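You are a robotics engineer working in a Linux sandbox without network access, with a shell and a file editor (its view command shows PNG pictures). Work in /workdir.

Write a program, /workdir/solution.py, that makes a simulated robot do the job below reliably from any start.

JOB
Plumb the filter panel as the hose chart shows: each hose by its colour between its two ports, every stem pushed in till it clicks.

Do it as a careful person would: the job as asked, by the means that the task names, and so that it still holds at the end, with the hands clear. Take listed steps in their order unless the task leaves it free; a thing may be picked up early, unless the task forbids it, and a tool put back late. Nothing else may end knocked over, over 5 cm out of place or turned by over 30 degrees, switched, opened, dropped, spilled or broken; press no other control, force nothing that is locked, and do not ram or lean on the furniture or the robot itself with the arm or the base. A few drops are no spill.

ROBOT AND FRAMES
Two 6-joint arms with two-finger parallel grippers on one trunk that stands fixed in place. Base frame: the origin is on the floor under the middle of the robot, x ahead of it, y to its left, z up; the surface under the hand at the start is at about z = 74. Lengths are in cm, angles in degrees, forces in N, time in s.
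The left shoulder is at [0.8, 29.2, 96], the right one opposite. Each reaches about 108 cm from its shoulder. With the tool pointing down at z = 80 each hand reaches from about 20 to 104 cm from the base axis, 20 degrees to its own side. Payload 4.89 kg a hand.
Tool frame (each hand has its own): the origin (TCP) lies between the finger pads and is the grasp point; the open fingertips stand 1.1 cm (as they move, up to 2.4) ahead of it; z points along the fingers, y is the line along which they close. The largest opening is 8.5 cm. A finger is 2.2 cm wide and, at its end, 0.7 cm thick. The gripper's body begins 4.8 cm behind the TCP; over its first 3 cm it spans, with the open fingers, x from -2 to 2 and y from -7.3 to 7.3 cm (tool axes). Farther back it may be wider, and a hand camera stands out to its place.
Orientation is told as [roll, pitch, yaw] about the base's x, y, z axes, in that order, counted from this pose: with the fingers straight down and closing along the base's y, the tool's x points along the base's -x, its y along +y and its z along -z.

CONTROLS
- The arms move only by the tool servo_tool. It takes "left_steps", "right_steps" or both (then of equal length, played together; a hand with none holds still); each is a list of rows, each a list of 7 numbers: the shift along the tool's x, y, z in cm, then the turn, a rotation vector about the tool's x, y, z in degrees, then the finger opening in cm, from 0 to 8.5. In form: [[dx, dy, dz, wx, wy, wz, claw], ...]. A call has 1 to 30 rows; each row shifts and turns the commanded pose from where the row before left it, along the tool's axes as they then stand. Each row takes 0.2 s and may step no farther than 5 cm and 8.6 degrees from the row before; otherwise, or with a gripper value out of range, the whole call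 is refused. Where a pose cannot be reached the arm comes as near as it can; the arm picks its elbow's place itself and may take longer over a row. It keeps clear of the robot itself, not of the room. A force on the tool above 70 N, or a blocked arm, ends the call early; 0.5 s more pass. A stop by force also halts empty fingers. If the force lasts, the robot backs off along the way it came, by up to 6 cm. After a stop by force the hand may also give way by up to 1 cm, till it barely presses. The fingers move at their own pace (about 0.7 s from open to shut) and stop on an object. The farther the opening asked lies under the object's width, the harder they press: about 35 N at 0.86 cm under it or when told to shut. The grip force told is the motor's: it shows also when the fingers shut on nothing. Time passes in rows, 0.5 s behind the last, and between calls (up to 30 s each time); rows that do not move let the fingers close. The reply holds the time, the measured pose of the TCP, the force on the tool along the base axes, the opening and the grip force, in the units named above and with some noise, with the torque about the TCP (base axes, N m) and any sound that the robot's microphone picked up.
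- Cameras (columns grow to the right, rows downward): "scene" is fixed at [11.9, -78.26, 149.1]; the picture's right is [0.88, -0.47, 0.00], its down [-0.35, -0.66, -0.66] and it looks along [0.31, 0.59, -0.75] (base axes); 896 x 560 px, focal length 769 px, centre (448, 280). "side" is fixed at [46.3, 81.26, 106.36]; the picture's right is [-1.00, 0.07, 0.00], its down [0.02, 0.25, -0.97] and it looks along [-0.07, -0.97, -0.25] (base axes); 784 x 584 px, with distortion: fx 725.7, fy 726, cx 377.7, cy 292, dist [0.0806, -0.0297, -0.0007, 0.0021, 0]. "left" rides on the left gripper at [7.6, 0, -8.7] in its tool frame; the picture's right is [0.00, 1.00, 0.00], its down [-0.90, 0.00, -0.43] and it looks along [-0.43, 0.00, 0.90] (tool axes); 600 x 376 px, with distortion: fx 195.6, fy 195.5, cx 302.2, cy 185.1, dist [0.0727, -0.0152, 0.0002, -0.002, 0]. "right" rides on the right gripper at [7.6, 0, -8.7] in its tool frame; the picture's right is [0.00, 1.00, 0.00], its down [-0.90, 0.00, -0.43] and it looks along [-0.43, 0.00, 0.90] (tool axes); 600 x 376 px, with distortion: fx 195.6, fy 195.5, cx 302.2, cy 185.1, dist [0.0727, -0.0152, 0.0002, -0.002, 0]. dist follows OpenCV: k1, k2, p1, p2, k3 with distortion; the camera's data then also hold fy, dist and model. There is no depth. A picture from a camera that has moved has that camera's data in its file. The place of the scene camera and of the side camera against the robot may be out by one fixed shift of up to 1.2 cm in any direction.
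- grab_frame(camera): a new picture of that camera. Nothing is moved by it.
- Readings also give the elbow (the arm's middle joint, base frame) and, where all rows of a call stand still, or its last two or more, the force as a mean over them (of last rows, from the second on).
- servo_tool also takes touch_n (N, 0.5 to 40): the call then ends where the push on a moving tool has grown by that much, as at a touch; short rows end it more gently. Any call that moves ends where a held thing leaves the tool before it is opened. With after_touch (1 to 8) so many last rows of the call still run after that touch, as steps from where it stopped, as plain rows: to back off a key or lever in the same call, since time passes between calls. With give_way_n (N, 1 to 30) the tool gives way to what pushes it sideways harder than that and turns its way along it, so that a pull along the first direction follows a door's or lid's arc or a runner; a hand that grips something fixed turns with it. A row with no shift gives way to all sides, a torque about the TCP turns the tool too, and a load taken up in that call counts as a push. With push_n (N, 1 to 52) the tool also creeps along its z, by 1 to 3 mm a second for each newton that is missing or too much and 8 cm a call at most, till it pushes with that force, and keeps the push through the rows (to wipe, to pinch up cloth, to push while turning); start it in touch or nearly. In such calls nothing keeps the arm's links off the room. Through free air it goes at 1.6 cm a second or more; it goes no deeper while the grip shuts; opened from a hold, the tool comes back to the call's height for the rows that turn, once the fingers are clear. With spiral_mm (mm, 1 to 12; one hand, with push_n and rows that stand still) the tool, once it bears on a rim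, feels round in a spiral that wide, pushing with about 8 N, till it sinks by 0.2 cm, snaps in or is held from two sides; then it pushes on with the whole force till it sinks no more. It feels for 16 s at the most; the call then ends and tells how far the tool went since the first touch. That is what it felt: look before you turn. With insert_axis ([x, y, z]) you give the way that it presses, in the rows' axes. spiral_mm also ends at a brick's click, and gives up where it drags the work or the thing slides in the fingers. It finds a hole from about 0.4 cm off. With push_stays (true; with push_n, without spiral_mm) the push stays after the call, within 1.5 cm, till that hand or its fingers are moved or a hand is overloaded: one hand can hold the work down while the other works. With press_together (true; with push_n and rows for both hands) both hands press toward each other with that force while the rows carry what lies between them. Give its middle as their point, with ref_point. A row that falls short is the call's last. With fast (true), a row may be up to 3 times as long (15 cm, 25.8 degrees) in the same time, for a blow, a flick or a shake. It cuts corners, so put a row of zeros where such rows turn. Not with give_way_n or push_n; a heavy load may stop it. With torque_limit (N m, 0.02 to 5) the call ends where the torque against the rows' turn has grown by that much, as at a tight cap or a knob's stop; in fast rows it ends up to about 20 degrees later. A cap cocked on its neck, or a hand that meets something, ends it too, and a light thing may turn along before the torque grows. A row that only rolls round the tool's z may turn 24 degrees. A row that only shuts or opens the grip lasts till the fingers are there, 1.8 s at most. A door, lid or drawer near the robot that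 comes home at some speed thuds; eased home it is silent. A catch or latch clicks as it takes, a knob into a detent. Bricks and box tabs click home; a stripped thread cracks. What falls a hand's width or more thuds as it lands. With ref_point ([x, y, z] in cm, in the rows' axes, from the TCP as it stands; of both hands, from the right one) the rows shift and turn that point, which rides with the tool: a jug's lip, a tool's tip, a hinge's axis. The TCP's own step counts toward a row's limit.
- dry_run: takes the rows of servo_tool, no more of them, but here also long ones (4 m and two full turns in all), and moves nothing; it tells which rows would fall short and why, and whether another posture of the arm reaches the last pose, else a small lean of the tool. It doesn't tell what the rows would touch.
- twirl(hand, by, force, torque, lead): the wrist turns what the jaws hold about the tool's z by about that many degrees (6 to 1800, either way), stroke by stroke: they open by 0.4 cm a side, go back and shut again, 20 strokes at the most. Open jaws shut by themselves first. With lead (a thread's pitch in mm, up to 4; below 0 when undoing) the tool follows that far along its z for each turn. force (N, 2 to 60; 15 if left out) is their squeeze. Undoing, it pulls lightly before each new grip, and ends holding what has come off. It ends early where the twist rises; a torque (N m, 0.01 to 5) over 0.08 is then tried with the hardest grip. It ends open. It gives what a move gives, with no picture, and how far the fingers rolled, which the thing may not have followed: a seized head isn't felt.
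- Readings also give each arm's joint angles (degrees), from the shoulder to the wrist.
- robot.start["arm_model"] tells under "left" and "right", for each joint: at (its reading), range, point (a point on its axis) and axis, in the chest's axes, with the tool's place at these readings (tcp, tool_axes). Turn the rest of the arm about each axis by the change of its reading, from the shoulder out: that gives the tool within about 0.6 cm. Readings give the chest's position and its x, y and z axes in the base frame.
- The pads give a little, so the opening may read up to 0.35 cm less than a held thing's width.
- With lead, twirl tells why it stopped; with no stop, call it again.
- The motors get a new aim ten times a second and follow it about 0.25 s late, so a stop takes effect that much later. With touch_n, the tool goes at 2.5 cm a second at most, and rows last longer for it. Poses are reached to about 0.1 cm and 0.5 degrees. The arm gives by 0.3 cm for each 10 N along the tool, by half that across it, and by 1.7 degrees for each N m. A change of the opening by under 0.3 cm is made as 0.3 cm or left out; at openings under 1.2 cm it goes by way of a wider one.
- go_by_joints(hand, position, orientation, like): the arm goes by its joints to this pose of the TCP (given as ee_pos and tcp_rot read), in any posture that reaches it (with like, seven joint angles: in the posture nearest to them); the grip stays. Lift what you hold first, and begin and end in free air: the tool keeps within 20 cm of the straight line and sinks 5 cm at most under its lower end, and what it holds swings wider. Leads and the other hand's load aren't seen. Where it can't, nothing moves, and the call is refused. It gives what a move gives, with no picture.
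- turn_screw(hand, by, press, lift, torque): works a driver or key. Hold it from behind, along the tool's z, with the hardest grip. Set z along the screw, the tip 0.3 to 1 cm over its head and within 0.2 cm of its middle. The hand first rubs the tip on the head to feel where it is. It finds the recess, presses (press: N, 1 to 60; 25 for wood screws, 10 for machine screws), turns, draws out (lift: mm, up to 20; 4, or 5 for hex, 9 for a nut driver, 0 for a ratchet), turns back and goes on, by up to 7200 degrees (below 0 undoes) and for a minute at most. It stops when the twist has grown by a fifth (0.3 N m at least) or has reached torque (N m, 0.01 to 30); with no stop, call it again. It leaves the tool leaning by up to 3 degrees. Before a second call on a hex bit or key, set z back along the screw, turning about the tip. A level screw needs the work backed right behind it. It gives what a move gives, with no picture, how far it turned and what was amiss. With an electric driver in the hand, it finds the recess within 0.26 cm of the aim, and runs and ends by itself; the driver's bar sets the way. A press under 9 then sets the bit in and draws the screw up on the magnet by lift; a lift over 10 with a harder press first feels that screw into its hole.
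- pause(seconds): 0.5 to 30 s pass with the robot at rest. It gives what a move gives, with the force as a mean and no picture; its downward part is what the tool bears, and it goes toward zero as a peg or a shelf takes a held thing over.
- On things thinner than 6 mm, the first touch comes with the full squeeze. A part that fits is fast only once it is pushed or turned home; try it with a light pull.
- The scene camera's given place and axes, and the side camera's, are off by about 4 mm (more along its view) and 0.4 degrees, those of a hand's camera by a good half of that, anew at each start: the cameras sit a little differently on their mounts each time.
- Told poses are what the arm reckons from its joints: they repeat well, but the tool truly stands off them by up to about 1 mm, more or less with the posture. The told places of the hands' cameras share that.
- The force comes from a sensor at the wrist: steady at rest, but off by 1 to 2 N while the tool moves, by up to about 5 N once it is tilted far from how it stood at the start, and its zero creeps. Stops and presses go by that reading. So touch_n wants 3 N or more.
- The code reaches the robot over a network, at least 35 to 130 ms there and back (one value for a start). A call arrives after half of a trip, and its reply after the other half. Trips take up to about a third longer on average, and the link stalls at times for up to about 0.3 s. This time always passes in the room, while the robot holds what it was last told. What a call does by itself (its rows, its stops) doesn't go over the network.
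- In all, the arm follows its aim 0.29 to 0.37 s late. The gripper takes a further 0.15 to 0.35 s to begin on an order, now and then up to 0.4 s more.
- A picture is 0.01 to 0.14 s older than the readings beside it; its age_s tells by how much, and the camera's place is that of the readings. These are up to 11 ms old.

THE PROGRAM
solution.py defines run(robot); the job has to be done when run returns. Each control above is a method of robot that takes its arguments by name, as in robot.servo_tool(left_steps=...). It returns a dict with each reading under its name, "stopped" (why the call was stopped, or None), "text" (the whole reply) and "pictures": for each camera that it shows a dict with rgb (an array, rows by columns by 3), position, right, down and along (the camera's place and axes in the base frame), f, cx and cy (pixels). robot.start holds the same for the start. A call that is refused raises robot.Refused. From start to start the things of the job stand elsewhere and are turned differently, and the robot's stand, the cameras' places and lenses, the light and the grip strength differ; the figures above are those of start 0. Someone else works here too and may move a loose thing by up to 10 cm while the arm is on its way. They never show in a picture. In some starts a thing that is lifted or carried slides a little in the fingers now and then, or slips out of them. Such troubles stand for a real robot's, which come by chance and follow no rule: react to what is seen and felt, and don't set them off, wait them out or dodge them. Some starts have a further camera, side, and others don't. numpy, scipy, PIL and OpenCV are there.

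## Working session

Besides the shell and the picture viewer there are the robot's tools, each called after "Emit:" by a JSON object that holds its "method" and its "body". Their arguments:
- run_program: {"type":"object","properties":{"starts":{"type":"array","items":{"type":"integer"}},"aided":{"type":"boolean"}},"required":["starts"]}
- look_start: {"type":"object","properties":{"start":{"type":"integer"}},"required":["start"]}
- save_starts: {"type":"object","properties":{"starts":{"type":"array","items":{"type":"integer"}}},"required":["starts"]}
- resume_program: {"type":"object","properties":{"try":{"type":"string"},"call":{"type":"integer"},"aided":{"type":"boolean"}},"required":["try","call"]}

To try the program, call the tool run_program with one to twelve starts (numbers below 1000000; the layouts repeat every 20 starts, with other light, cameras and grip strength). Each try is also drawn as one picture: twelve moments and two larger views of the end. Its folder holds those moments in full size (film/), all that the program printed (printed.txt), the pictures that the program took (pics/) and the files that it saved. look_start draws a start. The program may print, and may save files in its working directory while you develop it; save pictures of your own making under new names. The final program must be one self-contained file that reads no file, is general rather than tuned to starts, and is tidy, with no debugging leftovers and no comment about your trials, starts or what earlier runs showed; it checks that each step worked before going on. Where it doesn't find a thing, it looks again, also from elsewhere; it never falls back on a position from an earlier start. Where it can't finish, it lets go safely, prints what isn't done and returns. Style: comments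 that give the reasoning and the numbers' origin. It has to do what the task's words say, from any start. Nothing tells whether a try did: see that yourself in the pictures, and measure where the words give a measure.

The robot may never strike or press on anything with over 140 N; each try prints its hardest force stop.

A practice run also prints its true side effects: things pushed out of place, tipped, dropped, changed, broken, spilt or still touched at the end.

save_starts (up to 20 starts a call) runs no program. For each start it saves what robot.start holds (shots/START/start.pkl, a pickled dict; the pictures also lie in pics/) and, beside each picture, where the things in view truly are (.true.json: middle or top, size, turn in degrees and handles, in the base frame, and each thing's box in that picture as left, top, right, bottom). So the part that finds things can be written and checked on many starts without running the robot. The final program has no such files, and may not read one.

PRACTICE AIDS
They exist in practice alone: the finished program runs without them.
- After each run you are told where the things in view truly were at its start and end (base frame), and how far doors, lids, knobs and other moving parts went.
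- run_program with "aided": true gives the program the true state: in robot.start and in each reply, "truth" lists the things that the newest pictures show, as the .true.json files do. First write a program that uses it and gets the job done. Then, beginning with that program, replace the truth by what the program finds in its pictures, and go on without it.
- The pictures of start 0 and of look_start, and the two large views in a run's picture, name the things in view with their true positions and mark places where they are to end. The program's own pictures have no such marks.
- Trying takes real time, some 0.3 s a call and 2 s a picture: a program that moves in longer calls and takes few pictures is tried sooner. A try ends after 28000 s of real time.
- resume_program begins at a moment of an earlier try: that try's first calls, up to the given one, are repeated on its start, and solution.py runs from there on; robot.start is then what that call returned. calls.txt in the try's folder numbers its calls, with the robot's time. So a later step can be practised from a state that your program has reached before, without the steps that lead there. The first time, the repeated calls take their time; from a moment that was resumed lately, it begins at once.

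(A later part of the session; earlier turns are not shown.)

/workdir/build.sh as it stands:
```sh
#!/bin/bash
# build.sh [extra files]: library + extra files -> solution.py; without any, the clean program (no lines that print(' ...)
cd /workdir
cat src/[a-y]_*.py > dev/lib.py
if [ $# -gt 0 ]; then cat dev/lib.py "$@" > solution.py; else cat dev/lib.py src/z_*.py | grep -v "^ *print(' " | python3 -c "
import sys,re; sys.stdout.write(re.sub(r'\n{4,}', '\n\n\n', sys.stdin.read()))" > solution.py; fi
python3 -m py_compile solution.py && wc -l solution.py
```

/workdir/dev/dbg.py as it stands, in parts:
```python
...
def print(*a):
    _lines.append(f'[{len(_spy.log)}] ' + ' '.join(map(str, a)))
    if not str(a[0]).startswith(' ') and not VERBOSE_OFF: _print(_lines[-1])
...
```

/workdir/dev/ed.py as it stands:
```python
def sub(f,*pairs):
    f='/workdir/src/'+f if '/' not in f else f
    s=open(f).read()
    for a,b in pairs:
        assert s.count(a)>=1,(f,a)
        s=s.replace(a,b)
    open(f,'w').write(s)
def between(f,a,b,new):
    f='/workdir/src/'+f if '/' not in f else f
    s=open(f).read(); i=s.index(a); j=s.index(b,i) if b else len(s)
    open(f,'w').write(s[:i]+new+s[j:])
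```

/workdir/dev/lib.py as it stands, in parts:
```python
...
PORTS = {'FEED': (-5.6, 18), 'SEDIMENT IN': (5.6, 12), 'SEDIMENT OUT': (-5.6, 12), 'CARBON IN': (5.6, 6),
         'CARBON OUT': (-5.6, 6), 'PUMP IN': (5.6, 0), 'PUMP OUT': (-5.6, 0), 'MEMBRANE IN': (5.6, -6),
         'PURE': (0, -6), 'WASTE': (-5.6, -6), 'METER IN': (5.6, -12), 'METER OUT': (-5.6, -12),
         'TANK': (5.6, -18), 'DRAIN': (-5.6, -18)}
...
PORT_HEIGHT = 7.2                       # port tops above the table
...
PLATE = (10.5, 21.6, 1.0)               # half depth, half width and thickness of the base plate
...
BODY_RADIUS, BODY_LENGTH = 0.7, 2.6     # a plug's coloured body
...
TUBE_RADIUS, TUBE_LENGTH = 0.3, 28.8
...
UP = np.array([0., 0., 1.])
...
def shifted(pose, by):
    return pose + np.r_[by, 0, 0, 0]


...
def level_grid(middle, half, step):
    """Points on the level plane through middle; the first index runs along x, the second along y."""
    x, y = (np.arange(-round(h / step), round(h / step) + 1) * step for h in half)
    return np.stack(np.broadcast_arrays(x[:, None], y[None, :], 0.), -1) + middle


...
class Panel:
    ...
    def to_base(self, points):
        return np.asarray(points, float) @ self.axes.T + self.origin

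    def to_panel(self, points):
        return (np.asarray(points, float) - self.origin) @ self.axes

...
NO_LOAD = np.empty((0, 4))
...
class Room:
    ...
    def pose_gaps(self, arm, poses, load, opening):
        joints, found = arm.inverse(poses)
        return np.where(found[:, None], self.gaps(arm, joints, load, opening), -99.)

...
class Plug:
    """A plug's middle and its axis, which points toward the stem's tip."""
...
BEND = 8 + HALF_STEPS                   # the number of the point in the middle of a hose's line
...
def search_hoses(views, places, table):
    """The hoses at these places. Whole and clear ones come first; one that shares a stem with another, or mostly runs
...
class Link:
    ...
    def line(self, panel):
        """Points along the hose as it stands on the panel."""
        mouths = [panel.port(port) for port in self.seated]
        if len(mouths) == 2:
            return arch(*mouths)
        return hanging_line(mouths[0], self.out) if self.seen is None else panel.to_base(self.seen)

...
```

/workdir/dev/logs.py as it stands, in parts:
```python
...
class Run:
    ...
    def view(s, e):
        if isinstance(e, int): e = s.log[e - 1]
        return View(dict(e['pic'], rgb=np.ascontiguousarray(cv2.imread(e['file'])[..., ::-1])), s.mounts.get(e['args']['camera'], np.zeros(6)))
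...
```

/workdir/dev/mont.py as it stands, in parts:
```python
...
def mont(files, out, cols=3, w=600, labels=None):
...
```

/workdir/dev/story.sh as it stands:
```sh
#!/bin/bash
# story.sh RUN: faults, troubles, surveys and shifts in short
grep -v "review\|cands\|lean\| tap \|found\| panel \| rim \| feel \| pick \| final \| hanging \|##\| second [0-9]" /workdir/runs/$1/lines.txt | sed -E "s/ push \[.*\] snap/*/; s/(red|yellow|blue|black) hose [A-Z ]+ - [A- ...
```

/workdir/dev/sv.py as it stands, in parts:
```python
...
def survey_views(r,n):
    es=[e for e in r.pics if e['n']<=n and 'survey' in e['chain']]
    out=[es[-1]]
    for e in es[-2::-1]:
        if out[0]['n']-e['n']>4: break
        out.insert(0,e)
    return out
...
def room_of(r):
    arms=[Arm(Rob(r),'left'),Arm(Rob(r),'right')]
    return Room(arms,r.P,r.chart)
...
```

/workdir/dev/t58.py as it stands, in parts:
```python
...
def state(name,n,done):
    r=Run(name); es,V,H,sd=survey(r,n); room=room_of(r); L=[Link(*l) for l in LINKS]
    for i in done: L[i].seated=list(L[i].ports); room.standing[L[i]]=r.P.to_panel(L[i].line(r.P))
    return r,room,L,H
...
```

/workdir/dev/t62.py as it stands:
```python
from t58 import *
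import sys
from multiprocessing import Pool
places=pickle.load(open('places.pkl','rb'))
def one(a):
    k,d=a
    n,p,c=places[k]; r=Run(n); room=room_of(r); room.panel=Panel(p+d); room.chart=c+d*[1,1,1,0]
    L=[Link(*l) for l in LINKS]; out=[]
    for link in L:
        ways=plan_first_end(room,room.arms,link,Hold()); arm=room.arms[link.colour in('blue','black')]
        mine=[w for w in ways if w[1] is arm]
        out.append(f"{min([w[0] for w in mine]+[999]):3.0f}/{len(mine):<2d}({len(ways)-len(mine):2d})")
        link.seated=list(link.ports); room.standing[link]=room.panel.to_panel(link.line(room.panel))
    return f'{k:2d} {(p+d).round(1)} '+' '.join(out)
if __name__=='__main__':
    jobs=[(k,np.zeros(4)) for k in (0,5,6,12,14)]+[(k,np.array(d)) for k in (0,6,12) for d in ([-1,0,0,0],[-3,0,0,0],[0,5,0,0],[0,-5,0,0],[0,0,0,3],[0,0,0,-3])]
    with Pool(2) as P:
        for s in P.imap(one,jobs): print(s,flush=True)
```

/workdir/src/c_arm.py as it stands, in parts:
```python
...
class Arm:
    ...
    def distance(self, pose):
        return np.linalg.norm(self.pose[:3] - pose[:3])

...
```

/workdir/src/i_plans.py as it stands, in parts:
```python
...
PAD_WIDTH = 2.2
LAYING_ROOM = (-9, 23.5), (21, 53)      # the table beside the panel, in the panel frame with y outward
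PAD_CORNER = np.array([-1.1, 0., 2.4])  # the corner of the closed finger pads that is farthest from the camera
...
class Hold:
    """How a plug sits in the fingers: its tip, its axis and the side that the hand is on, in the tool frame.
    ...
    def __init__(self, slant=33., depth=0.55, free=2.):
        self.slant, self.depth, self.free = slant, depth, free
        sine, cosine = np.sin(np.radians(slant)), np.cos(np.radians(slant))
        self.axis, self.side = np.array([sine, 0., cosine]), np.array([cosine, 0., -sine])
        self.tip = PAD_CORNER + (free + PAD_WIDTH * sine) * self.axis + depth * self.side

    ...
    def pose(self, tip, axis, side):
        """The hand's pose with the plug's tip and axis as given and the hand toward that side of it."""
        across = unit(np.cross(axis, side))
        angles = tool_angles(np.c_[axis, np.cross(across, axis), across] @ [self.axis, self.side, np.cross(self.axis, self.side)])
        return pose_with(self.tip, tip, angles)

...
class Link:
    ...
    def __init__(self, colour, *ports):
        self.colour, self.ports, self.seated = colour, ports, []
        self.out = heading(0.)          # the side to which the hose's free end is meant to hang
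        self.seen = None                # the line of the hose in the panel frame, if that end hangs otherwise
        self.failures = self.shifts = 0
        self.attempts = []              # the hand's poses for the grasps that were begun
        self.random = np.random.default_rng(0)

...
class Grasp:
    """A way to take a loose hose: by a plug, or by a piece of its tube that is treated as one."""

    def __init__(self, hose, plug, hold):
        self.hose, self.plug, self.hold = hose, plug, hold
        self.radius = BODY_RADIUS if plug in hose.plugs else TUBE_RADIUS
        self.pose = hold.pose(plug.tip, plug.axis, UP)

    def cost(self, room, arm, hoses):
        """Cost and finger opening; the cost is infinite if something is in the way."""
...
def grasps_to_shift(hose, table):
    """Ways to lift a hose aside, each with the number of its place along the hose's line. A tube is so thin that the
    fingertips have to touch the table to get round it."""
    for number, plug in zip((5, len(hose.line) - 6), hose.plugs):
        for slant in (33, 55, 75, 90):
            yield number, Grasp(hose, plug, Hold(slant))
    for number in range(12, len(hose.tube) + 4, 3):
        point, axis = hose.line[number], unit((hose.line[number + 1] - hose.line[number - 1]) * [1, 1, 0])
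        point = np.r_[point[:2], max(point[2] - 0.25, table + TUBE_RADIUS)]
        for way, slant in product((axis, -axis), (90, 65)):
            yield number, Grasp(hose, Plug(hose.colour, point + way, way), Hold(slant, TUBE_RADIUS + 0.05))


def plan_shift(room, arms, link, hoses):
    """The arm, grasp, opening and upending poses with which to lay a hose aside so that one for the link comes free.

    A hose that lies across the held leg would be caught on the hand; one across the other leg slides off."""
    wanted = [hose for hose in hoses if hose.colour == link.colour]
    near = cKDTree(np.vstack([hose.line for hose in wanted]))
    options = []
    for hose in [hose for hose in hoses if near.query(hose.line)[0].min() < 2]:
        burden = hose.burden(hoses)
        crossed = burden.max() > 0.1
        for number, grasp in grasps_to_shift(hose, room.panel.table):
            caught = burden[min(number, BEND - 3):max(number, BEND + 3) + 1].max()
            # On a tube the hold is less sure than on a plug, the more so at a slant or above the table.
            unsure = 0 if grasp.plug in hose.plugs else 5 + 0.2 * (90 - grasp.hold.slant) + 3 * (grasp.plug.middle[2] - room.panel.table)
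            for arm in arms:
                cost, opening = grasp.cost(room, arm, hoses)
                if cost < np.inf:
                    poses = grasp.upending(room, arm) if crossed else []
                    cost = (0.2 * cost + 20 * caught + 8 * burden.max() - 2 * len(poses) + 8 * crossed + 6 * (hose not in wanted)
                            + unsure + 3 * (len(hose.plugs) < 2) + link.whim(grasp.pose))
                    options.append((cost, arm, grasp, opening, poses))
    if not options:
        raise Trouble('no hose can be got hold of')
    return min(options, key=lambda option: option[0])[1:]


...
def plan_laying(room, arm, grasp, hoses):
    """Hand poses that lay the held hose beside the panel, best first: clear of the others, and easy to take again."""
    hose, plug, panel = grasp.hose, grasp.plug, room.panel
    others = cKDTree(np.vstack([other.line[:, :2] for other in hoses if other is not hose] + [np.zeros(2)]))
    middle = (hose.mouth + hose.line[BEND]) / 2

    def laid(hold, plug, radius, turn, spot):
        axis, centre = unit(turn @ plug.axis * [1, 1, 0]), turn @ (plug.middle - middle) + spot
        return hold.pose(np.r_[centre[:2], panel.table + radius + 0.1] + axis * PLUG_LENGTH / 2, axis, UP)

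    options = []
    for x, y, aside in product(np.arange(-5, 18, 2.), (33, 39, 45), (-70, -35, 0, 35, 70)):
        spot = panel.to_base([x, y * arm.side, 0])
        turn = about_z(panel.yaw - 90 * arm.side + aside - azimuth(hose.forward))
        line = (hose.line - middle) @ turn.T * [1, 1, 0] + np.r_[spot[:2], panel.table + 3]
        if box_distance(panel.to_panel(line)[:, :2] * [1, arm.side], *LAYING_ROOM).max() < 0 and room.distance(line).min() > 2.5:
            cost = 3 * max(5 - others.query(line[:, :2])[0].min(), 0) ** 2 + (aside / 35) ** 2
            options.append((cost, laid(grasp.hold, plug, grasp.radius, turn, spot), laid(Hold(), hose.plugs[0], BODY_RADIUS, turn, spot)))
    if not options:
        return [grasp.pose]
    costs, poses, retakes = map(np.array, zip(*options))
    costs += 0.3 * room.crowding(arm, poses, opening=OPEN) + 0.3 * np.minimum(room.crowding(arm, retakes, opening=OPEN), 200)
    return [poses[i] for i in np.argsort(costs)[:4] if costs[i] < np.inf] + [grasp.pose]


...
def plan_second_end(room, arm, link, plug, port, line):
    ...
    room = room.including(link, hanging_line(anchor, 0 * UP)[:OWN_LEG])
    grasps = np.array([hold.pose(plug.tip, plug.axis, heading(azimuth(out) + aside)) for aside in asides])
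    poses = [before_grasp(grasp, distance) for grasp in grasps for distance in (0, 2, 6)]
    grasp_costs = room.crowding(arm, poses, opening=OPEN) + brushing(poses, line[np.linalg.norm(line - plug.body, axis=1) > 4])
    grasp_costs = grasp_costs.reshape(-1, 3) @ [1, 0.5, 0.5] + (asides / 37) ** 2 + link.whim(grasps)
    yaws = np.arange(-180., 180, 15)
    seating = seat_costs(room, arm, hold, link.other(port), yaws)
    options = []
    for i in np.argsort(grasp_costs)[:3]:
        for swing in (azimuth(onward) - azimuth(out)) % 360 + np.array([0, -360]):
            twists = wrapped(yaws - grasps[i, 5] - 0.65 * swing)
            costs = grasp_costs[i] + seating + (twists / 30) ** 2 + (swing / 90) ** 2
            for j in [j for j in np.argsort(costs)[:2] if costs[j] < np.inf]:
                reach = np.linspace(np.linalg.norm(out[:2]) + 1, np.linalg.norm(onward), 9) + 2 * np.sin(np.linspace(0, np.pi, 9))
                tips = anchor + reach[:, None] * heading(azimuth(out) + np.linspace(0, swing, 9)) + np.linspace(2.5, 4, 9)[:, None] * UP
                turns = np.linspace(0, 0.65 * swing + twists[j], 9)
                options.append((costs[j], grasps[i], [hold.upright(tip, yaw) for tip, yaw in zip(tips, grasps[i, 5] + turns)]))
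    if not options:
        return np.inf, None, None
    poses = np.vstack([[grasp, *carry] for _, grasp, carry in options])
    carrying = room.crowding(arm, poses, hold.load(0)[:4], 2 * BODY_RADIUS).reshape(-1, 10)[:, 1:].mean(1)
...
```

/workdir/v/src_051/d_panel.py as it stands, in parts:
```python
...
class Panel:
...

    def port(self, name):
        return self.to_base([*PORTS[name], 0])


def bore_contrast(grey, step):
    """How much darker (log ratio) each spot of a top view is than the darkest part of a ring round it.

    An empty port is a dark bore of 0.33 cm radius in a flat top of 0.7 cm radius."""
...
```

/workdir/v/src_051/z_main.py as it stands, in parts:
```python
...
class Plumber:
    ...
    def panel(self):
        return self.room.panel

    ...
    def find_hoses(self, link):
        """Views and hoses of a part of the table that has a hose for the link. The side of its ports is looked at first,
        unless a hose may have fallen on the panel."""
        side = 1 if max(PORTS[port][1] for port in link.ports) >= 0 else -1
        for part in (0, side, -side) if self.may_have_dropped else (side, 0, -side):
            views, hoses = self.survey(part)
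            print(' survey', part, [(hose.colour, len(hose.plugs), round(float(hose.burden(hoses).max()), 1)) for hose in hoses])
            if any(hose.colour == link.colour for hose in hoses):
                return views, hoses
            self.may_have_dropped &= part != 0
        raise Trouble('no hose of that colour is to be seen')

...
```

```bash
cd /workdir && python3 - <<'E'
import sys; sys.path.insert(0,'dev')
from ed import sub
sub('src/i_plans.py',
("np.argsort(grasp_costs)[:3]:","np.argsort(grasp_costs)[:5]:"),
("np.argsort(costs)[:2] if","np.argsort(costs)[:4] if"))
E
./build.sh src/z_main.py dev/dbg.py; cd dev; sed -i 's/jobs=.*/jobs=[(k,np.zeros(4)) for k in (0,6,12,3)]+[(0,np.array([-3,0,0,0])),(0,np.array([0,-5,0,0])),(6,np.array([0,-5,0,0])),(6,np.array([-3,0,0,0]))]/' t62.py; time OMP_NUM_THREADS=1 OPENBLAS_NUM_THREADS=1 timeout 570 python3 t62.py
```

```text
1834 solution.py
 0 [44.7 -9.8 81.2  2.5]  15/50(48)  29/13(15)  31/6 ( 7)  30/5 ( 5)  24/21(11)  17/29( 8)  32/5 ( 0)
 6 [42.7 -5.  81.3 12.5]  15/42(41)  27/12(14)  30/6 ( 7)  30/5 ( 8)  24/21(12)  16/30(14)  25/7 ( 1)
12 [45.4 -4.5 81.2 -7.2]  15/53(46)  27/14(14)  29/7 ( 7)  27/6 ( 7)  21/19(14)  15/27(15)  28/7 ( 4)
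 3 [55.2 -3.6 81.2  2.1]  15/53(46)  28/14(14)  29/6 ( 7)  29/6 ( 7)  20/21(12)  15/41(23)  19/17( 9)
 0 [41.7 -9.8 81.2  2.5]  15/46(42)  29/12(14)  33/6 ( 7)  31/5 ( 7)  26/21( 5)  18/23( 7)  39/3 ( 0)
 0 [ 44.7 -14.8  81.2   2.5]  15/50(51)  29/12(14)  33/5 ( 6)  32/5 ( 8)  25/20( 4)  20/29( 4)  43/4 ( 0)
 6 [ 42.7 -10.   81.3  12.5]  15/44(45)  27/13(14)  33/6 ( 7)  31/6 ( 8)  25/21( 8)  18/29( 6)  37/5 ( 0)
 6 [39.7 -5.  81.3 12.5]  15/36(38)  27/12(14)  33/6 ( 7)  30/6 ( 8)  26/21(14)  17/26(11)  32/6 ( 1)
real	1m51.620s
user	3m35.637s
sys	0m0.471s
```

```bash
cd /workdir/dev && cat > t64.py <<'E'
from t58 import *
r=Run('051_start66'); P=r.P
for n in (976,1009,1328):
  es=survey_views(r,n); V=[r.view(e) for e in es]; sd=-1
  for mid,half in ((29,28),(33,32)):
    places = np.vstack([level_grid([0, mid*sd, z - PORT_HEIGHT], (36, half), 0.3).reshape(-1, 3) for z in (0.7,1.6)])
    places = P.to_base(places[(np.abs(places[:, :2]) > [8.5, 15]).any(1)])
    above = room_of(r).distance(places); t=time.time()
    H=search_hoses(V, places[(above > 0.4) & (above < 1.7)], P.table)
    print(n,mid,len(V),round(time.time()-t,1),[(h.colour,round(float(h.score),2),[P.to_panel(p.middle).round(1).tolist() for p in h.plugs], P.to_panel(h.line[BEND]).round(1)) for h in H])
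es=survey_views(r,976); mont([e['file'] for e in es],'../v/b.png',3,600)
E
python3 t64.py
```

```text
976 29 6 1.6 [('black', 0.67, [[-4.7, -26.5, -6.5], [3.1, -28.8, -6.5]], array([ -4.9, -42. ,  -6.7])), ('blue', 0.84, [[13.8, -48.7, -6.5]], array([ -2.2, -52.5,  -6.8]))]
976 33 6 1.6 [('black', 0.67, [[-4.7, -26.5, -6.5], [3.1, -28.8, -6.5]], array([ -4.9, -41.9,  -6.7])), ('blue', 0.84, [[13.8, -48.7, -6.5]], array([ -2.2, -52.4,  -6.8]))]
1009 29 6 1.6 [('black', 0.67, [[1.3, -26.6, -6.5], [-4.0, -26.0, -6.5]], array([ -2.8, -41. ,  -6.7])), ('blue', 0.84, [[13.8, -48.7, -6.5]], array([ -2.3, -52.1,  -6.9]))]
1009 33 6 1.5 [('black', 0.67, [[1.3, -26.6, -6.5], [-4.0, -26.0, -6.5]], array([ -2.9, -41.1,  -6.7])), ('blue', 0.84, [[13.8, -48.7, -6.5]], array([ -2.3, -52. ,  -6.8]))]
1328 29 6 2.0 [('black', 0.72, [[6.3, -26.6, -6.4], [2.7, -25.7, -6.4]], array([  0.5, -40.5,  -6.7])), ('blue', 0.69, [[9.4, -39.9, -6.5], [8.0, -39.1, -6.5]], array([  0.8, -53.3,  -6.7]))]
1328 33 6 1.8 [('black', 0.73, [[6.3, -26.6, -6.5], [2.7, -25.7, -6.4]], array([  0.5, -40.5,  -6.9])), ('blue', 0.7, [[9.4, -39.9, -6.5], [8.0, -39.1, -6.5]], array([  0.8, -53.5,  -6.7]))]
```

View /workdir/v/b.png

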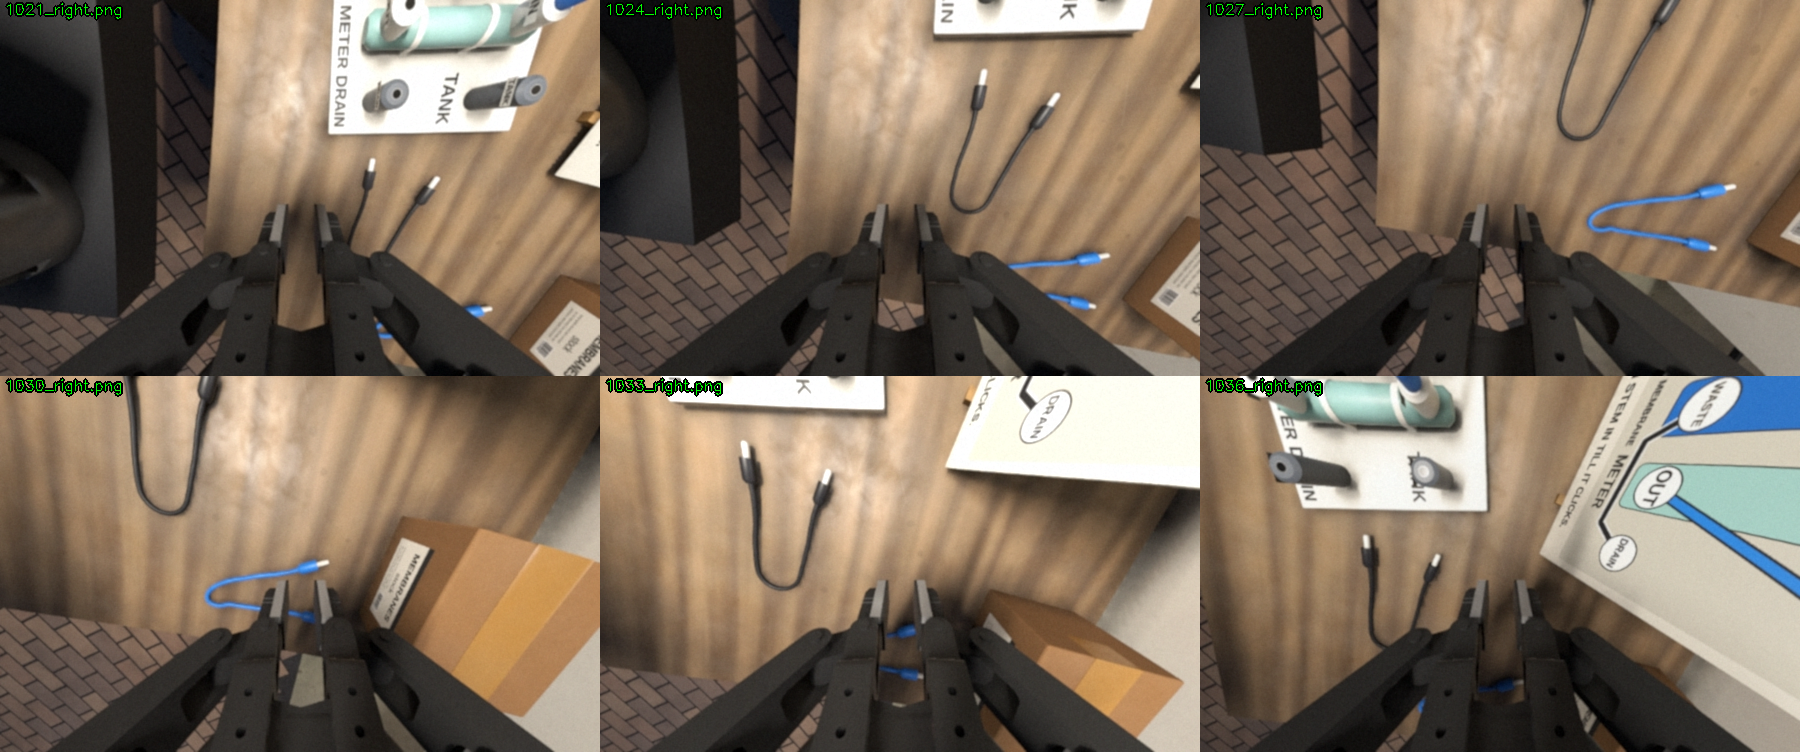

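```bash
cd /workdir && python3 - <<'E'
import sys; sys.path.insert(0,'dev')
from ed import sub
sub('src/i_plans.py',
("(-9, 23.5), (21, 53)","(-9, 23.5), (21, 51)"),
("(33, 39, 45)","(33, 38, 43)"))
sub('src/z_main.py',
("""            if any(hose.colour == link.colour for hose in hoses):
                return views, hoses
""","""            if any(hose.colour == link.colour and (part or self.panel.abreast(hose.line)) for hose in hoses):
                return views, hoses
"""))
sub('src/d_panel.py',
("""    def port(self, name):
        return self.to_base([*PORTS[name], 0])
""","""    def port(self, name):
        return self.to_base([*PORTS[name], 0])

    def abreast(self, points):
        \"\"\"Whether any of the points lies on, before or behind the plate, rather than beside it.\"\"\"
        return np.abs(self.to_panel(points)[:, 1]).min() < PLATE[1]
"""))
E
./build.sh src/z_main.py dev/dbg.py; cd dev; ./story.sh 051_start73 | cut -c1-1800; python3 - <<'E'
from t58 import *
r=Run('051_start73'); es=survey_views(r,369); mont([e['file'] for e in es],'../v/b.png',3,600)
r,room,L,H=state('051_start73',369,range(3)); print([r.P.to_panel(h.line[::6]).round(1).tolist() for h in H])
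E
```

```text
1838 solution.py
[46] survey 1 [(red, 2, 0.0), (yellow, 2, 0.0), (yellow, 2, 0.0), (yellow, 2, 0.0)]|[46] first 4 25 left [63.3 29.1 74.8] 3.0 FEED 107 1.0 33.0 * *|[118] survey 1 [(yellow, 2, 0.0), (yellow, 2, 0.0), (yellow, 2, 0.0)]|[118] first 3 37 left [72.9 29.8 74.9] 3.0 SEDIMENT OUT 32 1.0 33.0 * *|[188] survey 1 [(yellow, 2, 0.0), (yellow, 2, 0.0)]|[188] first 2 37 left [81.9 27.5 74.8] 3.0 CARBON OUT 32 1.0 33.0 * *|[256] survey 1 [(yellow, 2, 0.0)]|[256] first 1 39 left [86.7 30.8 74.9] 3.0 MEMBRANE IN 32 -1.0 33.0|[266] F drop first 12 23|[267] !! the fingers are 0.0 cm apart instead of 1.4|[297] survey 0 []|[315] survey 1 []|[335] survey -1 [(blue, 2, 0.0), (blue, 2, 0.0), (black, 2, 0.0)]|[335] !! no hose of that colour is to be seen|[369] survey 1 [(yellow, 2, 0.0)]|[369] !! no hose can be got hold of|[404] survey 1 [(yellow, 2, 0.0)]|[404] !! no hose can be got hold of|[441] survey -1 [(blue, 2, 0.0), (blue, 2, 0.0), (black, 2, 0.0)]|[441] first 3 30 right [ 61. -27.7 74.8] 3.0 PURE -13 -1.0 33.0 * *|[509] survey -1 [(blue, 2, 0.0), (black, 2, 0.0)]|[509] first 2 26 right [ 71.5 -29.4 74.7] 3.0 TANK 62 1.0 33.0|[519] F drop first 15 27|[520] !! the fingers are 0.0 cm apart instead of 1.4|[550] survey 0 [(blue, 2, 1.0)]|[550] shift right blue [ 78.8 -22. 77.6] 0.7 75 3.0 4|[555] !! the fingers met something on their way|[584] survey 0 [(blue, 2, 1.0)]|[584] shift right blue [ 84.3 -24.2 76.3] 0.3 90 2.2 3|[595] lay [ 1.3 -37.3 -4.8] [ 0. 0. 72.]|[614] survey 0 [(black, 1, 0.0)]|[632] survey -1 [(blue, 2, 0.0), (black, 2, 0.0)]|[632] shift right blue [ 65. -42.1 74.4] 0.3 90 2.2 0|[642] lay [ -7.5 -44.7 -4.8] [ 0. 0. 83.]|[664] survey -1 [(blue, 2, 0.0), (black, 2, 0.0)]|[664] first 2 32 right [ 62.4 -30.2 74.7] 3.0 TANK 122 1.0 33.0 *|[698] F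 slide second_end [-0.96 0.97 -
[[[12.1, 9.4, -6.5], [13.4, 12.8, -6.1], [14.4, 15.6, -5.6], [15.5, 18.7, -4.3], [16.9, 21.9, -3.6], [17.1, 25.3, -4.1], [14.5, 25.5, -6.1], [13.1, 22.3, -6.7], [12.8, 18.7, -6.7], [12.3, 15.2, -6.3], [11.6, 12.3, -6.2]]]
```

View /workdir/v/b.png

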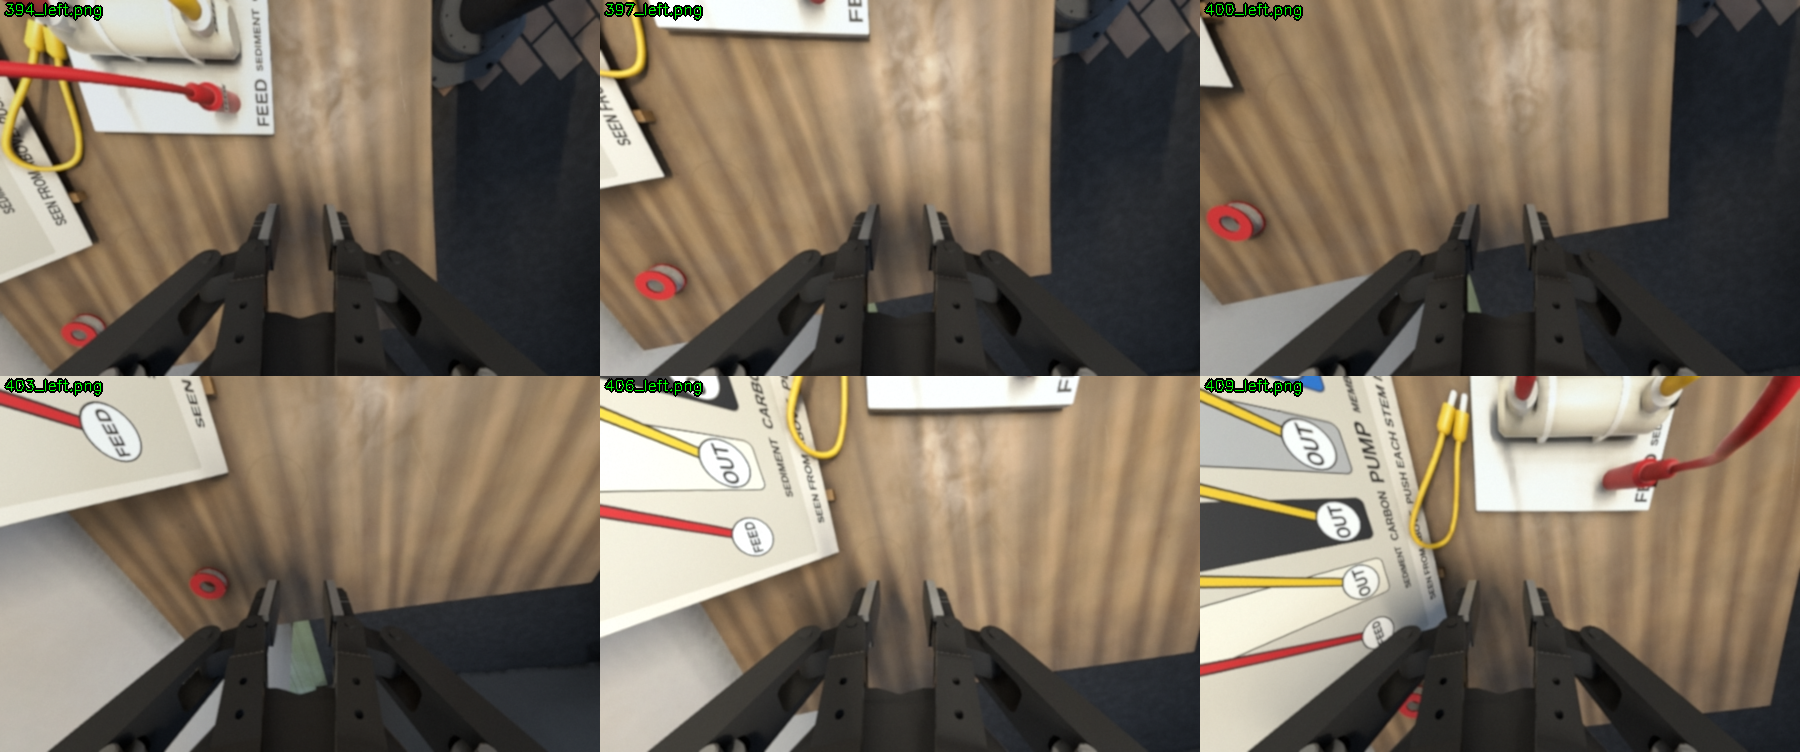

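```bash
cd /workdir && python3 - <<'E'
import sys; sys.path.insert(0,'dev')
from ed import sub
sub('src/i_plans.py',
("""    def __init__(self, hose, plug, hold):
        self.hose, self.plug, self.hold = hose, plug, hold
        self.radius = BODY_RADIUS if plug in hose.plugs else TUBE_RADIUS
        self.pose = hold.pose(plug.tip, plug.axis, UP)
""","""    def __init__(self, hose, plug, hold, lean=0.):
        self.hose, self.plug, self.hold = hose, plug, hold
        self.radius = BODY_RADIUS if plug in hose.plugs else TUBE_RADIUS
        self.pose = hold.pose(plug.tip, plug.axis, Rotation.from_rotvec(lean * plug.axis, degrees=True).apply(UP))
"""),
("""        for way, slant in product((axis, -axis), (90, 65)):
            yield number, Grasp(hose, Plug(hose.colour, point + way, way), Hold(slant, TUBE_RADIUS + 0.05))
""","""        for way, slant, lean in product((axis, -axis), (90, 65), (0, 25, -25) if point[2] > table + 1.2 else (0,)):
            yield number, Grasp(hose, Plug(hose.colour, point + way, way), Hold(slant, TUBE_RADIUS + 0.05), lean)
"""))
E
./build.sh src/z_main.py dev/dbg.py; cd dev; python3 - <<'E'
from t58 import *
for n0 in (369,404):
  r,room,L,H=state('051_start73',n0,range(3)); hose=H[0]; arm=room.arms[0]
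  for n,g in grasps_to_shift(hose,r.P.table):
    gaps=room.pose_gaps(arm,[shifted(g.pose,z*UP) for z in (0,5,9)],NO_LOAD,2.2)
    if gaps.min()>-1.5: print(n,g.hold.slant,r.P.to_panel(g.plug.middle).round(1),g.pose[3:].round(),g.cost(room,arm,H),gaps.min(1),gaps.argmin(1))
  try:
    a,g,o,p=plan_shift(room,room.arms,L[3],H); print(a.name,g.pose,o,len(p),plan_laying(room,a,g,H))
  except Trouble as t: print(t)
E
```

```text
1838 solution.py
12 65 [14.1 14.6 -5.9] [-27.  23.  44.] (inf, 3.0) [0.52 3.28 2.8 ] [ 5 37 37]
15 90 [15.4 18.  -5.2] [  25.    0. -125.] (np.float64(inf), np.float64(2.2)) [-1.47  1.35  3.4 ] [1 1 2]
15 90 [14.7 16.2 -5.2] [-25.   0.  55.] (np.float64(inf), np.float64(2.2)) [-1.43  1.38  3.41] [1 1 2]
15 65 [14.7 16.2 -5.2] [-27.  23.  44.] (inf, 3.0) [0.74 2.28 1.69] [17 37 37]
18 90 [15.8 19.6 -4.5] [  25.    0. -121.] (np.float64(inf), np.float64(2.2)) [-0.67  2.14  4.52] [1 1 2]
18 90 [15.2 17.7 -4.5] [-25.   0.  59.] (np.float64(inf), np.float64(2.2)) [-0.63  2.17  4.54] [1 1 2]
18 65 [15.2 17.7 -4.5] [-27.  23.  48.] (np.float64(7.164874989720381), np.float64(2.2)) [0.57 2.69 2.1 ] [17 37 37]
21 90 [16.6 21.2 -4. ] [  25.    0. -128.] (np.float64(7.900439415841305), np.float64(2.2)) [0.02 2.52 4.51] [8 8 8]
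21 90 [15.7 19.4 -4. ] [-25.   0.  52.] (np.float64(7.88032785695634), np.float64(2.2)) [0.02 2.52 4.51] [17 17 17]
24 90 [17.3 22.8 -3.9] [  25.    0. -125.] (np.float64(inf), np.float64(2.2)) [-0.68  1.82  3.82] [8 8 8]
24 90 [16.5 21.  -3.9] [-25.   0.  55.] (np.float64(inf), np.float64(2.2)) [-0.68  1.82  3.82] [17 17 17]
27 90 [17.4 24.6 -3.8] [  25.    0. -107.] (np.float64(inf), np.float64(2.2)) [-1.11  1.39  3.39] [8 8 8]
27 90 [17.3 22.6 -3.8] [-25.   0.  73.] (np.float64(inf), np.float64(2.2)) [-1.11  1.39  3.39] [17 17 17]
27 65 [17.3 22.6 -3.8] [-27.  23.  61.] (np.float64(inf), np.float64(2.2)) [-1.02  1.48  3.09] [17 17 37]
30 65 [17.6 24.4 -4.4] [-27.  23.  99.] (inf, 3.0) [-0.77  1.73  3.73] [20 20 20]
33 65 [16.7 25.9 -5.3] [  0.  25. 158.] (inf, 3.0) [-0.21  1.59  1.59] [20 40 40]
33 65 [16.7 25.9 -5.3] [ 27.  23. 169.] (inf, 3.0) [-0.62  1.18  1.18] [20 40 40]
left [ 97.83  16.2   79.16 -25.     0.    51.7 ] 2.2 0 [array([86.01, 39.85, 76.59,  0.  ,  0.  , 67.68]), array([82.93, 35.44, 76.59,  0.  ,  0.  , 67.68]), array([86.82, 34.53, 76.59,  0.  ,  0.  , 67.68]), array([88.77, 34.08, 76.59,  0.  ,  0.  , 67.68]), array([ 97.83,  16.2 ,  79.16, -25.  ,   0.  ,  51.7 ])]
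15 65 [14.8 16.1 -5.4] [-27.  23.  47.] (inf, 3.0) [0.61 3.11 2.82] [17 17 37]
18 90 [15.8 19.6 -4.6] [  25.    0. -121.] (np.float64(inf), np.float64(2.2)) [-0.73  2.06  4.47] [1 1 2]
18 90 [15.2 17.7 -4.6] [-25.   0.  59.] (np.float64(inf), np.float64(2.2)) [-0.69  2.1   4.49] [1 1 2]
18 65 [15.2 17.7 -4.6] [-27.  23.  48.] (np.float64(8.099792827321915), np.float64(2.2)) [0.51 2.68 2.1 ] [17 37 37]
21 90 [16.5 21.2 -4.1] [  25.    0. -125.] (np.float64(9.019592853663895), np.float64(2.2)) [-0.    2.49  4.49] [8 8 8]
21 90 [15.8 19.3 -4.1] [-25.   0.  55.] (np.float64(8.967211206435278), np.float64(2.2)) [-0.    2.49  4.49] [17 17 17]
21 65 [15.8 19.3 -4.1] [-27.  23.  44.] (np.float64(inf), np.float64(2.2)) [ 0.06 -0.22 -1.34] [17 37 37]
24 90 [17.2 22.8 -3.8] [  25.    0. -122.] (np.float64(inf), np.float64(2.2)) [-0.62  1.88  3.88] [8 8 8]
24 90 [16.6 20.9 -3.8] [-25.   0.  58.] (np.float64(inf), np.float64(2.2)) [-0.62  1.88  3.88] [17 17 17]
27 90 [17.5 24.6 -3.6] [  25.    0. -110.] (np.float64(inf), np.float64(2.2)) [-1.06  1.44  3.44] [8 8 8]
27 90 [17.2 22.6 -3.6] [-25.   0.  70.] (np.float64(inf), np.float64(2.2)) [-1.06  1.44  3.44] [17 17 17]
27 65 [17.2 22.6 -3.6] [-27.  23.  58.] (np.float64(inf), np.float64(2.2)) [-0.97  1.53  2.22] [17 17 37]
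30 65 [17.5 24.5 -3.9] [  0.  25. 122.] (np.float64(inf), np.float64(2.2)) [-0.87  1.63  1.81] [20 20 37]
30 65 [17.5 24.5 -3.9] [-27.  23. 111.] (np.float64(21.35517949699542), np.float64(2.2)) [-0.28  2.22  4.22] [20 20 20]
33 65 [16.3 25.8 -5. ] [  0.  25. 159.] (inf, 3.0) [0.3  1.17 1.17] [20 40 40]
33 65 [16.3 25.8 -5. ] [ 27.  23. 171.] (inf, 3.0) [-0.09  0.7   0.7 ] [20 40 40]
36 90 [13.1 24.8 -5.9] [-25.   0.  27.] (inf, 3.0) [0.39 3.21 4.77] [ 8 17 37]
36 90 [14.6 26.1 -5.9] [  25.    0. -153.] (inf, 3.0) [0.39 3.22 3.78] [17  8 40]
36 65 [14.6 26.1 -5.9] [  27.   23. -142.] (inf, 3.0) [0.49 3.8  5.  ] [17  8  2]
left [ 97.8   16.14  79.11 -25.     0.    55.19] 2.2 0 [array([85.16, 34.97, 76.59,  0.  ,  0.  , 69.85]), array([86.3 , 39.84, 76.59,  0.  ,  0.  , 69.85]), array([83.22, 35.43, 76.59,  0.  ,  0.  , 69.85]), array([84.35, 40.3 , 76.59,  0.  ,  0.  , 69.85]), array([ 97.8 ,  16.14,  79.11, -25.  ,   0.  ,  55.19])]
```

```bash
cd /workdir && python3 - <<'E'
import sys; sys.path.insert(0,'dev')
from ed import sub
sub('src/i_plans.py',
("""        self.hose, self.plug, self.hold = hose, plug, hold
""","""        self.hose, self.plug, self.hold, self.lean = hose, plug, hold, lean
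"""),
('''    """A way to take a loose hose: by a plug, or by a piece of its tube that is treated as one."""''',
 '''    """A way to take a loose hose: by a plug, or by a piece of its tube that is treated as one. The hand comes from
    above, or with a lean to one side."""'''),
('''    fingertips have to touch the table to get round it."""''','''    fingertips have to touch the table to get round it, and so the hand can lean only where the tube is raised."""'''),
("""            unsure = 0 if grasp.plug in hose.plugs else 5 + 0.2 * (90 - grasp.hold.slant) + 3 * (grasp.plug.middle[2] - room.panel.table)
""","""            askew, height = 90 - grasp.hold.slant + abs(grasp.lean), grasp.plug.middle[2] - room.panel.table
            unsure = 0 if grasp.plug in hose.plugs else 5 + 0.2 * askew + 3 * height
"""))
E
grep -n '.\{125,\}' src/*.py | grep -v "print(' " | awk '{print length($0)": "$0}' | cut -c1-220
```

```text
142: src/c_arm.py:106:            rows[:, :3] /= np.maximum(1, np.linalg.norm(rows[:, :3], axis=1, keepdims=True) / 4.95)     # the limits of a row
163: src/d_panel.py:50:        inside, outside = (tint('white', np.c_[edge[:, :2] + k * edge[:, 2:], np.full(len(edge), thickness - PORT_HEIGHT)]) for k in (-gap, gap))
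148: src/d_panel.py:51:        marks = [np.minimum(inside - outside, 1).mean(1), np.minimum(tint('black', tops[6]) - tint('black', tops[12]), 1).mean(1),
145: src/d_panel.py:99:    spread = np.r_[np.repeat([0.25, np.radians(0.25)], 3) * (1 if free_mount else 1e-3), 1, 1, 0.03 if free_mount else 1e-3, 1]
148: src/d_panel.py:114:        x = least_squares(lambda x: np.r_[errors(x).ravel() / 0.4, (x - expected) / spread], x, loss='soft_l1', x_scale=spread).x
156: src/e_chart.py:25:    weights = np.concatenate([np.full(len(part), weight / len(part)) for part, weight in ((inside, 1), (outside, -0.5), (circles, -0.5))])
156: src/e_chart.py:28:        marks = [np.mean([np.minimum(view.sample(view.tint(colour), chart_points(places, spots + [CHART_PORTS[port][0], 0])) @ weights, 1)
146: src/e_chart.py:44:        return np.linspace(a + 2.4 * unit(b - a), b + 2.4 * unit(a - b), 20) + [0, 2.9 * np.sign(a[1] - CHART_PORTS['PURE'][1])]
144: src/e_chart.py:55:        points = chart_points(place, line + (np.arange(-0.3, 0.31, 0.15)[:, None] + [0, -0.8, 0.8])[..., None, None] * across)
143: src/f_room.py:14:    middle = [(0, 0, -7.5, 3), (0, 0, -12.5, 3.9), (0, 0, -16, 4), (0, 0, -20, 4.2), (8.1, 0, -10, 1.8), (5.5, 0, -11.5, 1.5)]
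142: src/f_room.py:51:            distance = np.minimum(distance, box_distance(on_sheet, (-half, -3, -0.5), (half, height, 14)))   # with its easel
149: src/f_room.py:58:            nearest = np.minimum(nearest, segment_distance(local, np.array([-5.8, y, height]), np.array([5.8, y, height])) - radius)
144: src/f_room.py:72:        links = np.concatenate([links[:, 3:], (links[:, 2:3] + 3 * links[:, 3:4]) / 4, (links[:, 2:3] + links[:, 3:4]) / 2], 1)
145: src/f_room.py:75:        distance = np.min([self.distance(centres)] + [segment_distance(centres, *link) - 11 for link in other.resting_links], 0)
143: src/f_room.py:78:            gaps[:, -len(load):] -= 2 * np.linalg.norm((axes @ unit(load[0, :3] - load[1, :3]))[:, :2], axis=1, keepdims=True)
144: src/f_room.py:136:    rows = np.maximum(np.linalg.norm(np.diff(tcp, axis=0), axis=1) / 4.4, turns / 7.5) / np.clip(0.35 + room[1:] / 8, 0.45, 1)
163: src/f_room.py:138:    tcp, axes, _, _ = arm.forward(np.column_stack([np.interp(np.linspace(0, rows[-1], int(rows[-1]) + 2), rows, angles) for angles in joints.T]))
149: src/g_plugs.py:99:        return np.minimum(view.sample(cv2.morphologyEx(core, cv2.MORPH_TOPHAT, np.ones((int(3.5 * width) | 1,) * 2)), places), 0.8)
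151: src/g_plugs.py:109:    bodies, thick, axes = np.repeat(places[spots], len(axes), 0), np.repeat(thick[spots], len(axes)), np.tile(axes, (len(spots), 1))
147: src/g_plugs.py:111:    promising = promising[first_in_cell(bodies[promising] / 1.2, 50)][:15000]      # large dark patches must not crowd plugs out
154: src/h_hoses.py:76:        kept = kept[first_in_cell(np.c_[points[:, :2], 2 * directions[:, :2]][kept], 5)][:400]    # one branch must not crowd others out
149: src/h_hoses.py:94:    plugs = [plug for plug in search_plugs(views, colour, places, heading(np.arange(0., 360, 15)), unrest, 12) if plug.score > 0.5]
145: src/h_hoses.py:99:        miss = np.linalg.norm(paths[:, None, -1] - others[:, -1], axis=-1) + angle_between(directions[:, None], -backward) / 60
161: src/h_hoses.py:103:            hoses.append(Hose([plug, other], np.vstack([paths[i, :-1], (paths[i, -1] + others[j, -1]) / 2, others[j, -2::-1]]), rating[i, j]))
145: src/h_hoses.py:113:        if not any(np.linalg.norm(plug.tip - end.tip) < 1.1 for other in hoses for end in other.plugs for plug in hose.plugs):
163: src/h_hoses.py:139:        own_views = sum(segment_distance(seated + BODY_LENGTH / 2 * UP, view.centre, 2 * plug.body - view.centre).min() > 0.9 for view in views)
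145: src/i_plans.py:11:                    (2.3, 13.5), (3.4, 14.2), (4.7, 14), (5.7, 13.1), (6.2, 11.8), (6.3, 10.4), (6, 9), (5.6, 7.6), (5.2, 6.2),
148: src/i_plans.py:41:        angles = tool_angles(np.c_[axis, np.cross(across, axis), across] @ [self.axis, self.side, np.cross(self.axis, self.side)])
143: src/i_plans.py:95:        repeats = sum(np.linalg.norm(wrapped(poses - pose) / np.repeat([1, 10], 3), axis=-1) < 1.2 for pose in self.attempts)
157: src/i_plans.py:115:            gaps = np.linalg.norm(point_of(self.pose, spheres[:, :3])[:, None] - points[others], axis=-1) - spheres[:, 3:] - radii[others]
148: src/i_plans.py:167:                    cost = (0.2 * cost + 20 * caught + 8 * burden.max() - 2 * len(poses) + 8 * crossed + 6 * (hose not in wanted)
148: src/i_plans.py:201:        if box_distance(panel.to_panel(line)[:, :2] * [1, arm.side], *LAYING_ROOM).max() < 0 and room.distance(line).min() > 2.5:
157: src/i_plans.py:203:            options.append((cost, laid(grasp.hold, plug, grasp.radius, turn, spot), laid(Hold(), hose.plugs[0], BODY_RADIUS, turn, spot)))
144: src/i_plans.py:207:    costs += 0.3 * room.crowding(arm, poses, opening=OPEN) + 0.3 * np.minimum(room.crowding(arm, retakes, opening=OPEN), 200)
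159: src/i_plans.py:220:    return room.crowding(arm, [[pose, way_off(pose, hold)[1]][k] for pose in poses for k in (0, 1)], opening=OPEN).reshape(-1, 2) @ [1, 0.3]
157: src/i_plans.py:236:    """How to bring the plug that hangs from this port, on a hose with this line, to the link's other one: cost, grasp and carrying poses.
146: src/i_plans.py:244:    grasp_costs = room.crowding(arm, poses, opening=OPEN) + brushing(poses, line[np.linalg.norm(line - plug.body, axis=1) > 4])
149: src/i_plans.py:254:                reach = np.linspace(np.linalg.norm(out[:2]) + 1, np.linalg.norm(onward), 9) + 2 * np.sin(np.linspace(0, np.pi, 9))
155: src/i_plans.py:255:                tips = anchor + reach[:, None] * heading(azimuth(out) + np.linspace(0, swing, 9)) + np.linspace(2.5, 4, 9)[:, None] * UP
146: src/i_plans.py:257:                options.append((costs[j], grasps[i], [hold.upright(tip, yaw) for tip, yaw in zip(tips, grasps[i, 5] + turns)]))
149: src/i_plans.py:262:    carrying[np.abs(np.diff(arm.inverse(poses)[0][:, 5].reshape(-1, 10))).max(1) > 180] = np.inf        # through the wrist's stop
149: src/i_plans.py:263:    return min([(cost + extra, grasp, carry) for (cost, grasp, carry), extra in zip(options, carrying)], key=lambda plan: plan[0])
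148: src/i_plans.py:267:    """Cost and poses to take a hose's free leg by its tube, lift its plug over the posts and let it down on the planned side."""
151: src/i_plans.py:274:        sides = Rotation.from_rotvec(np.outer(np.arange(0, 360, 20), axis), degrees=True).apply(unit(np.cross(axis, UP + link.out)))
150: src/i_plans.py:279:            costs.append(brushing(plans[-1][:2], tube[np.linalg.norm(tube - tube[number], axis=1) > 3], NARROW).sum() + number / 2)
147: src/i_plans.py:295:            costs = {arm: room.crowding(arm, poses, hold.load(hang), OPEN).reshape(-1, 3).sum(1) + leaving[arm] for arm in arms}
145: src/i_plans.py:298:                second = min(plan_second_end(room, arm, link, hanging_plug(link.colour, line), port, line)[0] for arm in arms)
155: src/i_plans.py:307:    poses = np.array([camera_pose(target, distance + more, pitch, yaw) for yaw in yaws for pitch in (-28, -40, -52) for more in (0, 6)])
166: src/i_plans.py:310:    before, behind = (without.distance(target + rays[:, None] * steps[:, None]).min(1) for steps in (np.arange(-16., -1), np.arange(1., 4.5, 0.7)))
184: src/i_plans.py:312:             + np.tile([0, 1], len(poses) // 2) + ((arm.inverse(poses)[0][:, 5] - arm.read('joint angles')[-1]) / 150) ** 2 + 9 * (room.clearance(arm, poses) < 1.5))
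143: src/z_main.py:70:        spots = ([self.panel.origin[:2]] if self.panel else []) + [(54, 0), (66, 0), (48, 12), (48, -12), (72, 12), (72, -12)]
166: src/z_main.py:73:            for view in self.look_round(arm, [[camera_pose(np.r_[spot, height], distance, pitch, 0) for distance in (34, 39) for pitch in (8, -5)]]):
145: src/z_main.py:77:                    if self.panel is None or np.abs(panel.place - self.panel.place).max() > 0.7:    # else the finer place stays
144: src/z_main.py:86:            choices = [[camera_pose(self.panel.to_base([0, y * arm.side + yaw / 25, 0]), distance, pitch, self.panel.yaw + yaw)
151: src/z_main.py:87:                        for y in (0, 5, 10, 15) for pitch in ((25, 5, -15) if yaw else (5, -15))] for yaw in (-90, 0, 90)[::arm.side]]
152: src/z_main.py:116:                    lines.sort(key=lambda line: [-min(PORTS[port][1] for port in line[1:]), max(PORTS[port][1] for port in line[1:])])
143: src/z_main.py:123:        """The views of the table on one side of the panel (1 left, -1 right, 0 the middle), and the hoses that lie there."""
154: src/z_main.py:126:            choices = [[camera_pose(self.panel.to_base([x - back, side * y, -PORT_HEIGHT]), distance, pitch, self.panel.yaw + 90 * side)
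157: src/z_main.py:321:                        options += [(cost + extra + 10 * hose.overhang(plug) + link.whim(grasp.pose), arm, grasp, opening, port, yaw, hang)
154: src/z_main.py:352:        whole = self.look_round(arm, [[pose] for pose in plan_views(self.room, arm, link, port, anchor + 6 * UP + 3 * link.out, 4, 29)])
143: src/z_main.py:377:        if cost == np.inf or (link.seen is not None and link.failures % 3 == 2):    # a stray plug gets two tries where it is
143: src/z_main.py:405:        arm.move(*carry, step=1.2, touch_n=8)       # it goes as far as the tube lets it; a harder pull could unseat the hose
145: src/z_main.py:435:        views = self.look_round(arm, [[camera_pose(self.panel.to_base([0, y, 0]), distance, pitch, self.panel.yaw + yaw + more)
146: src/z_main.py:436:                                       for distance in (28, 33, 38) for pitch in (-35, -22) for more in (0, -np.sign(yaw) * 15)]
179: src/z_main.py:445:                closer = self.look_round(self.working, [[pose] for pose in plan_views(self.room, self.working, link, port, self.panel.port(port) + 2.6 * UP, 3)])
165: src/z_main.py:499:                sure = (not sure or any(len(link.seated) < 2 for link in self.links)) and pops == sum(arm.sounds.count('pop') for arm in self.arms)
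```

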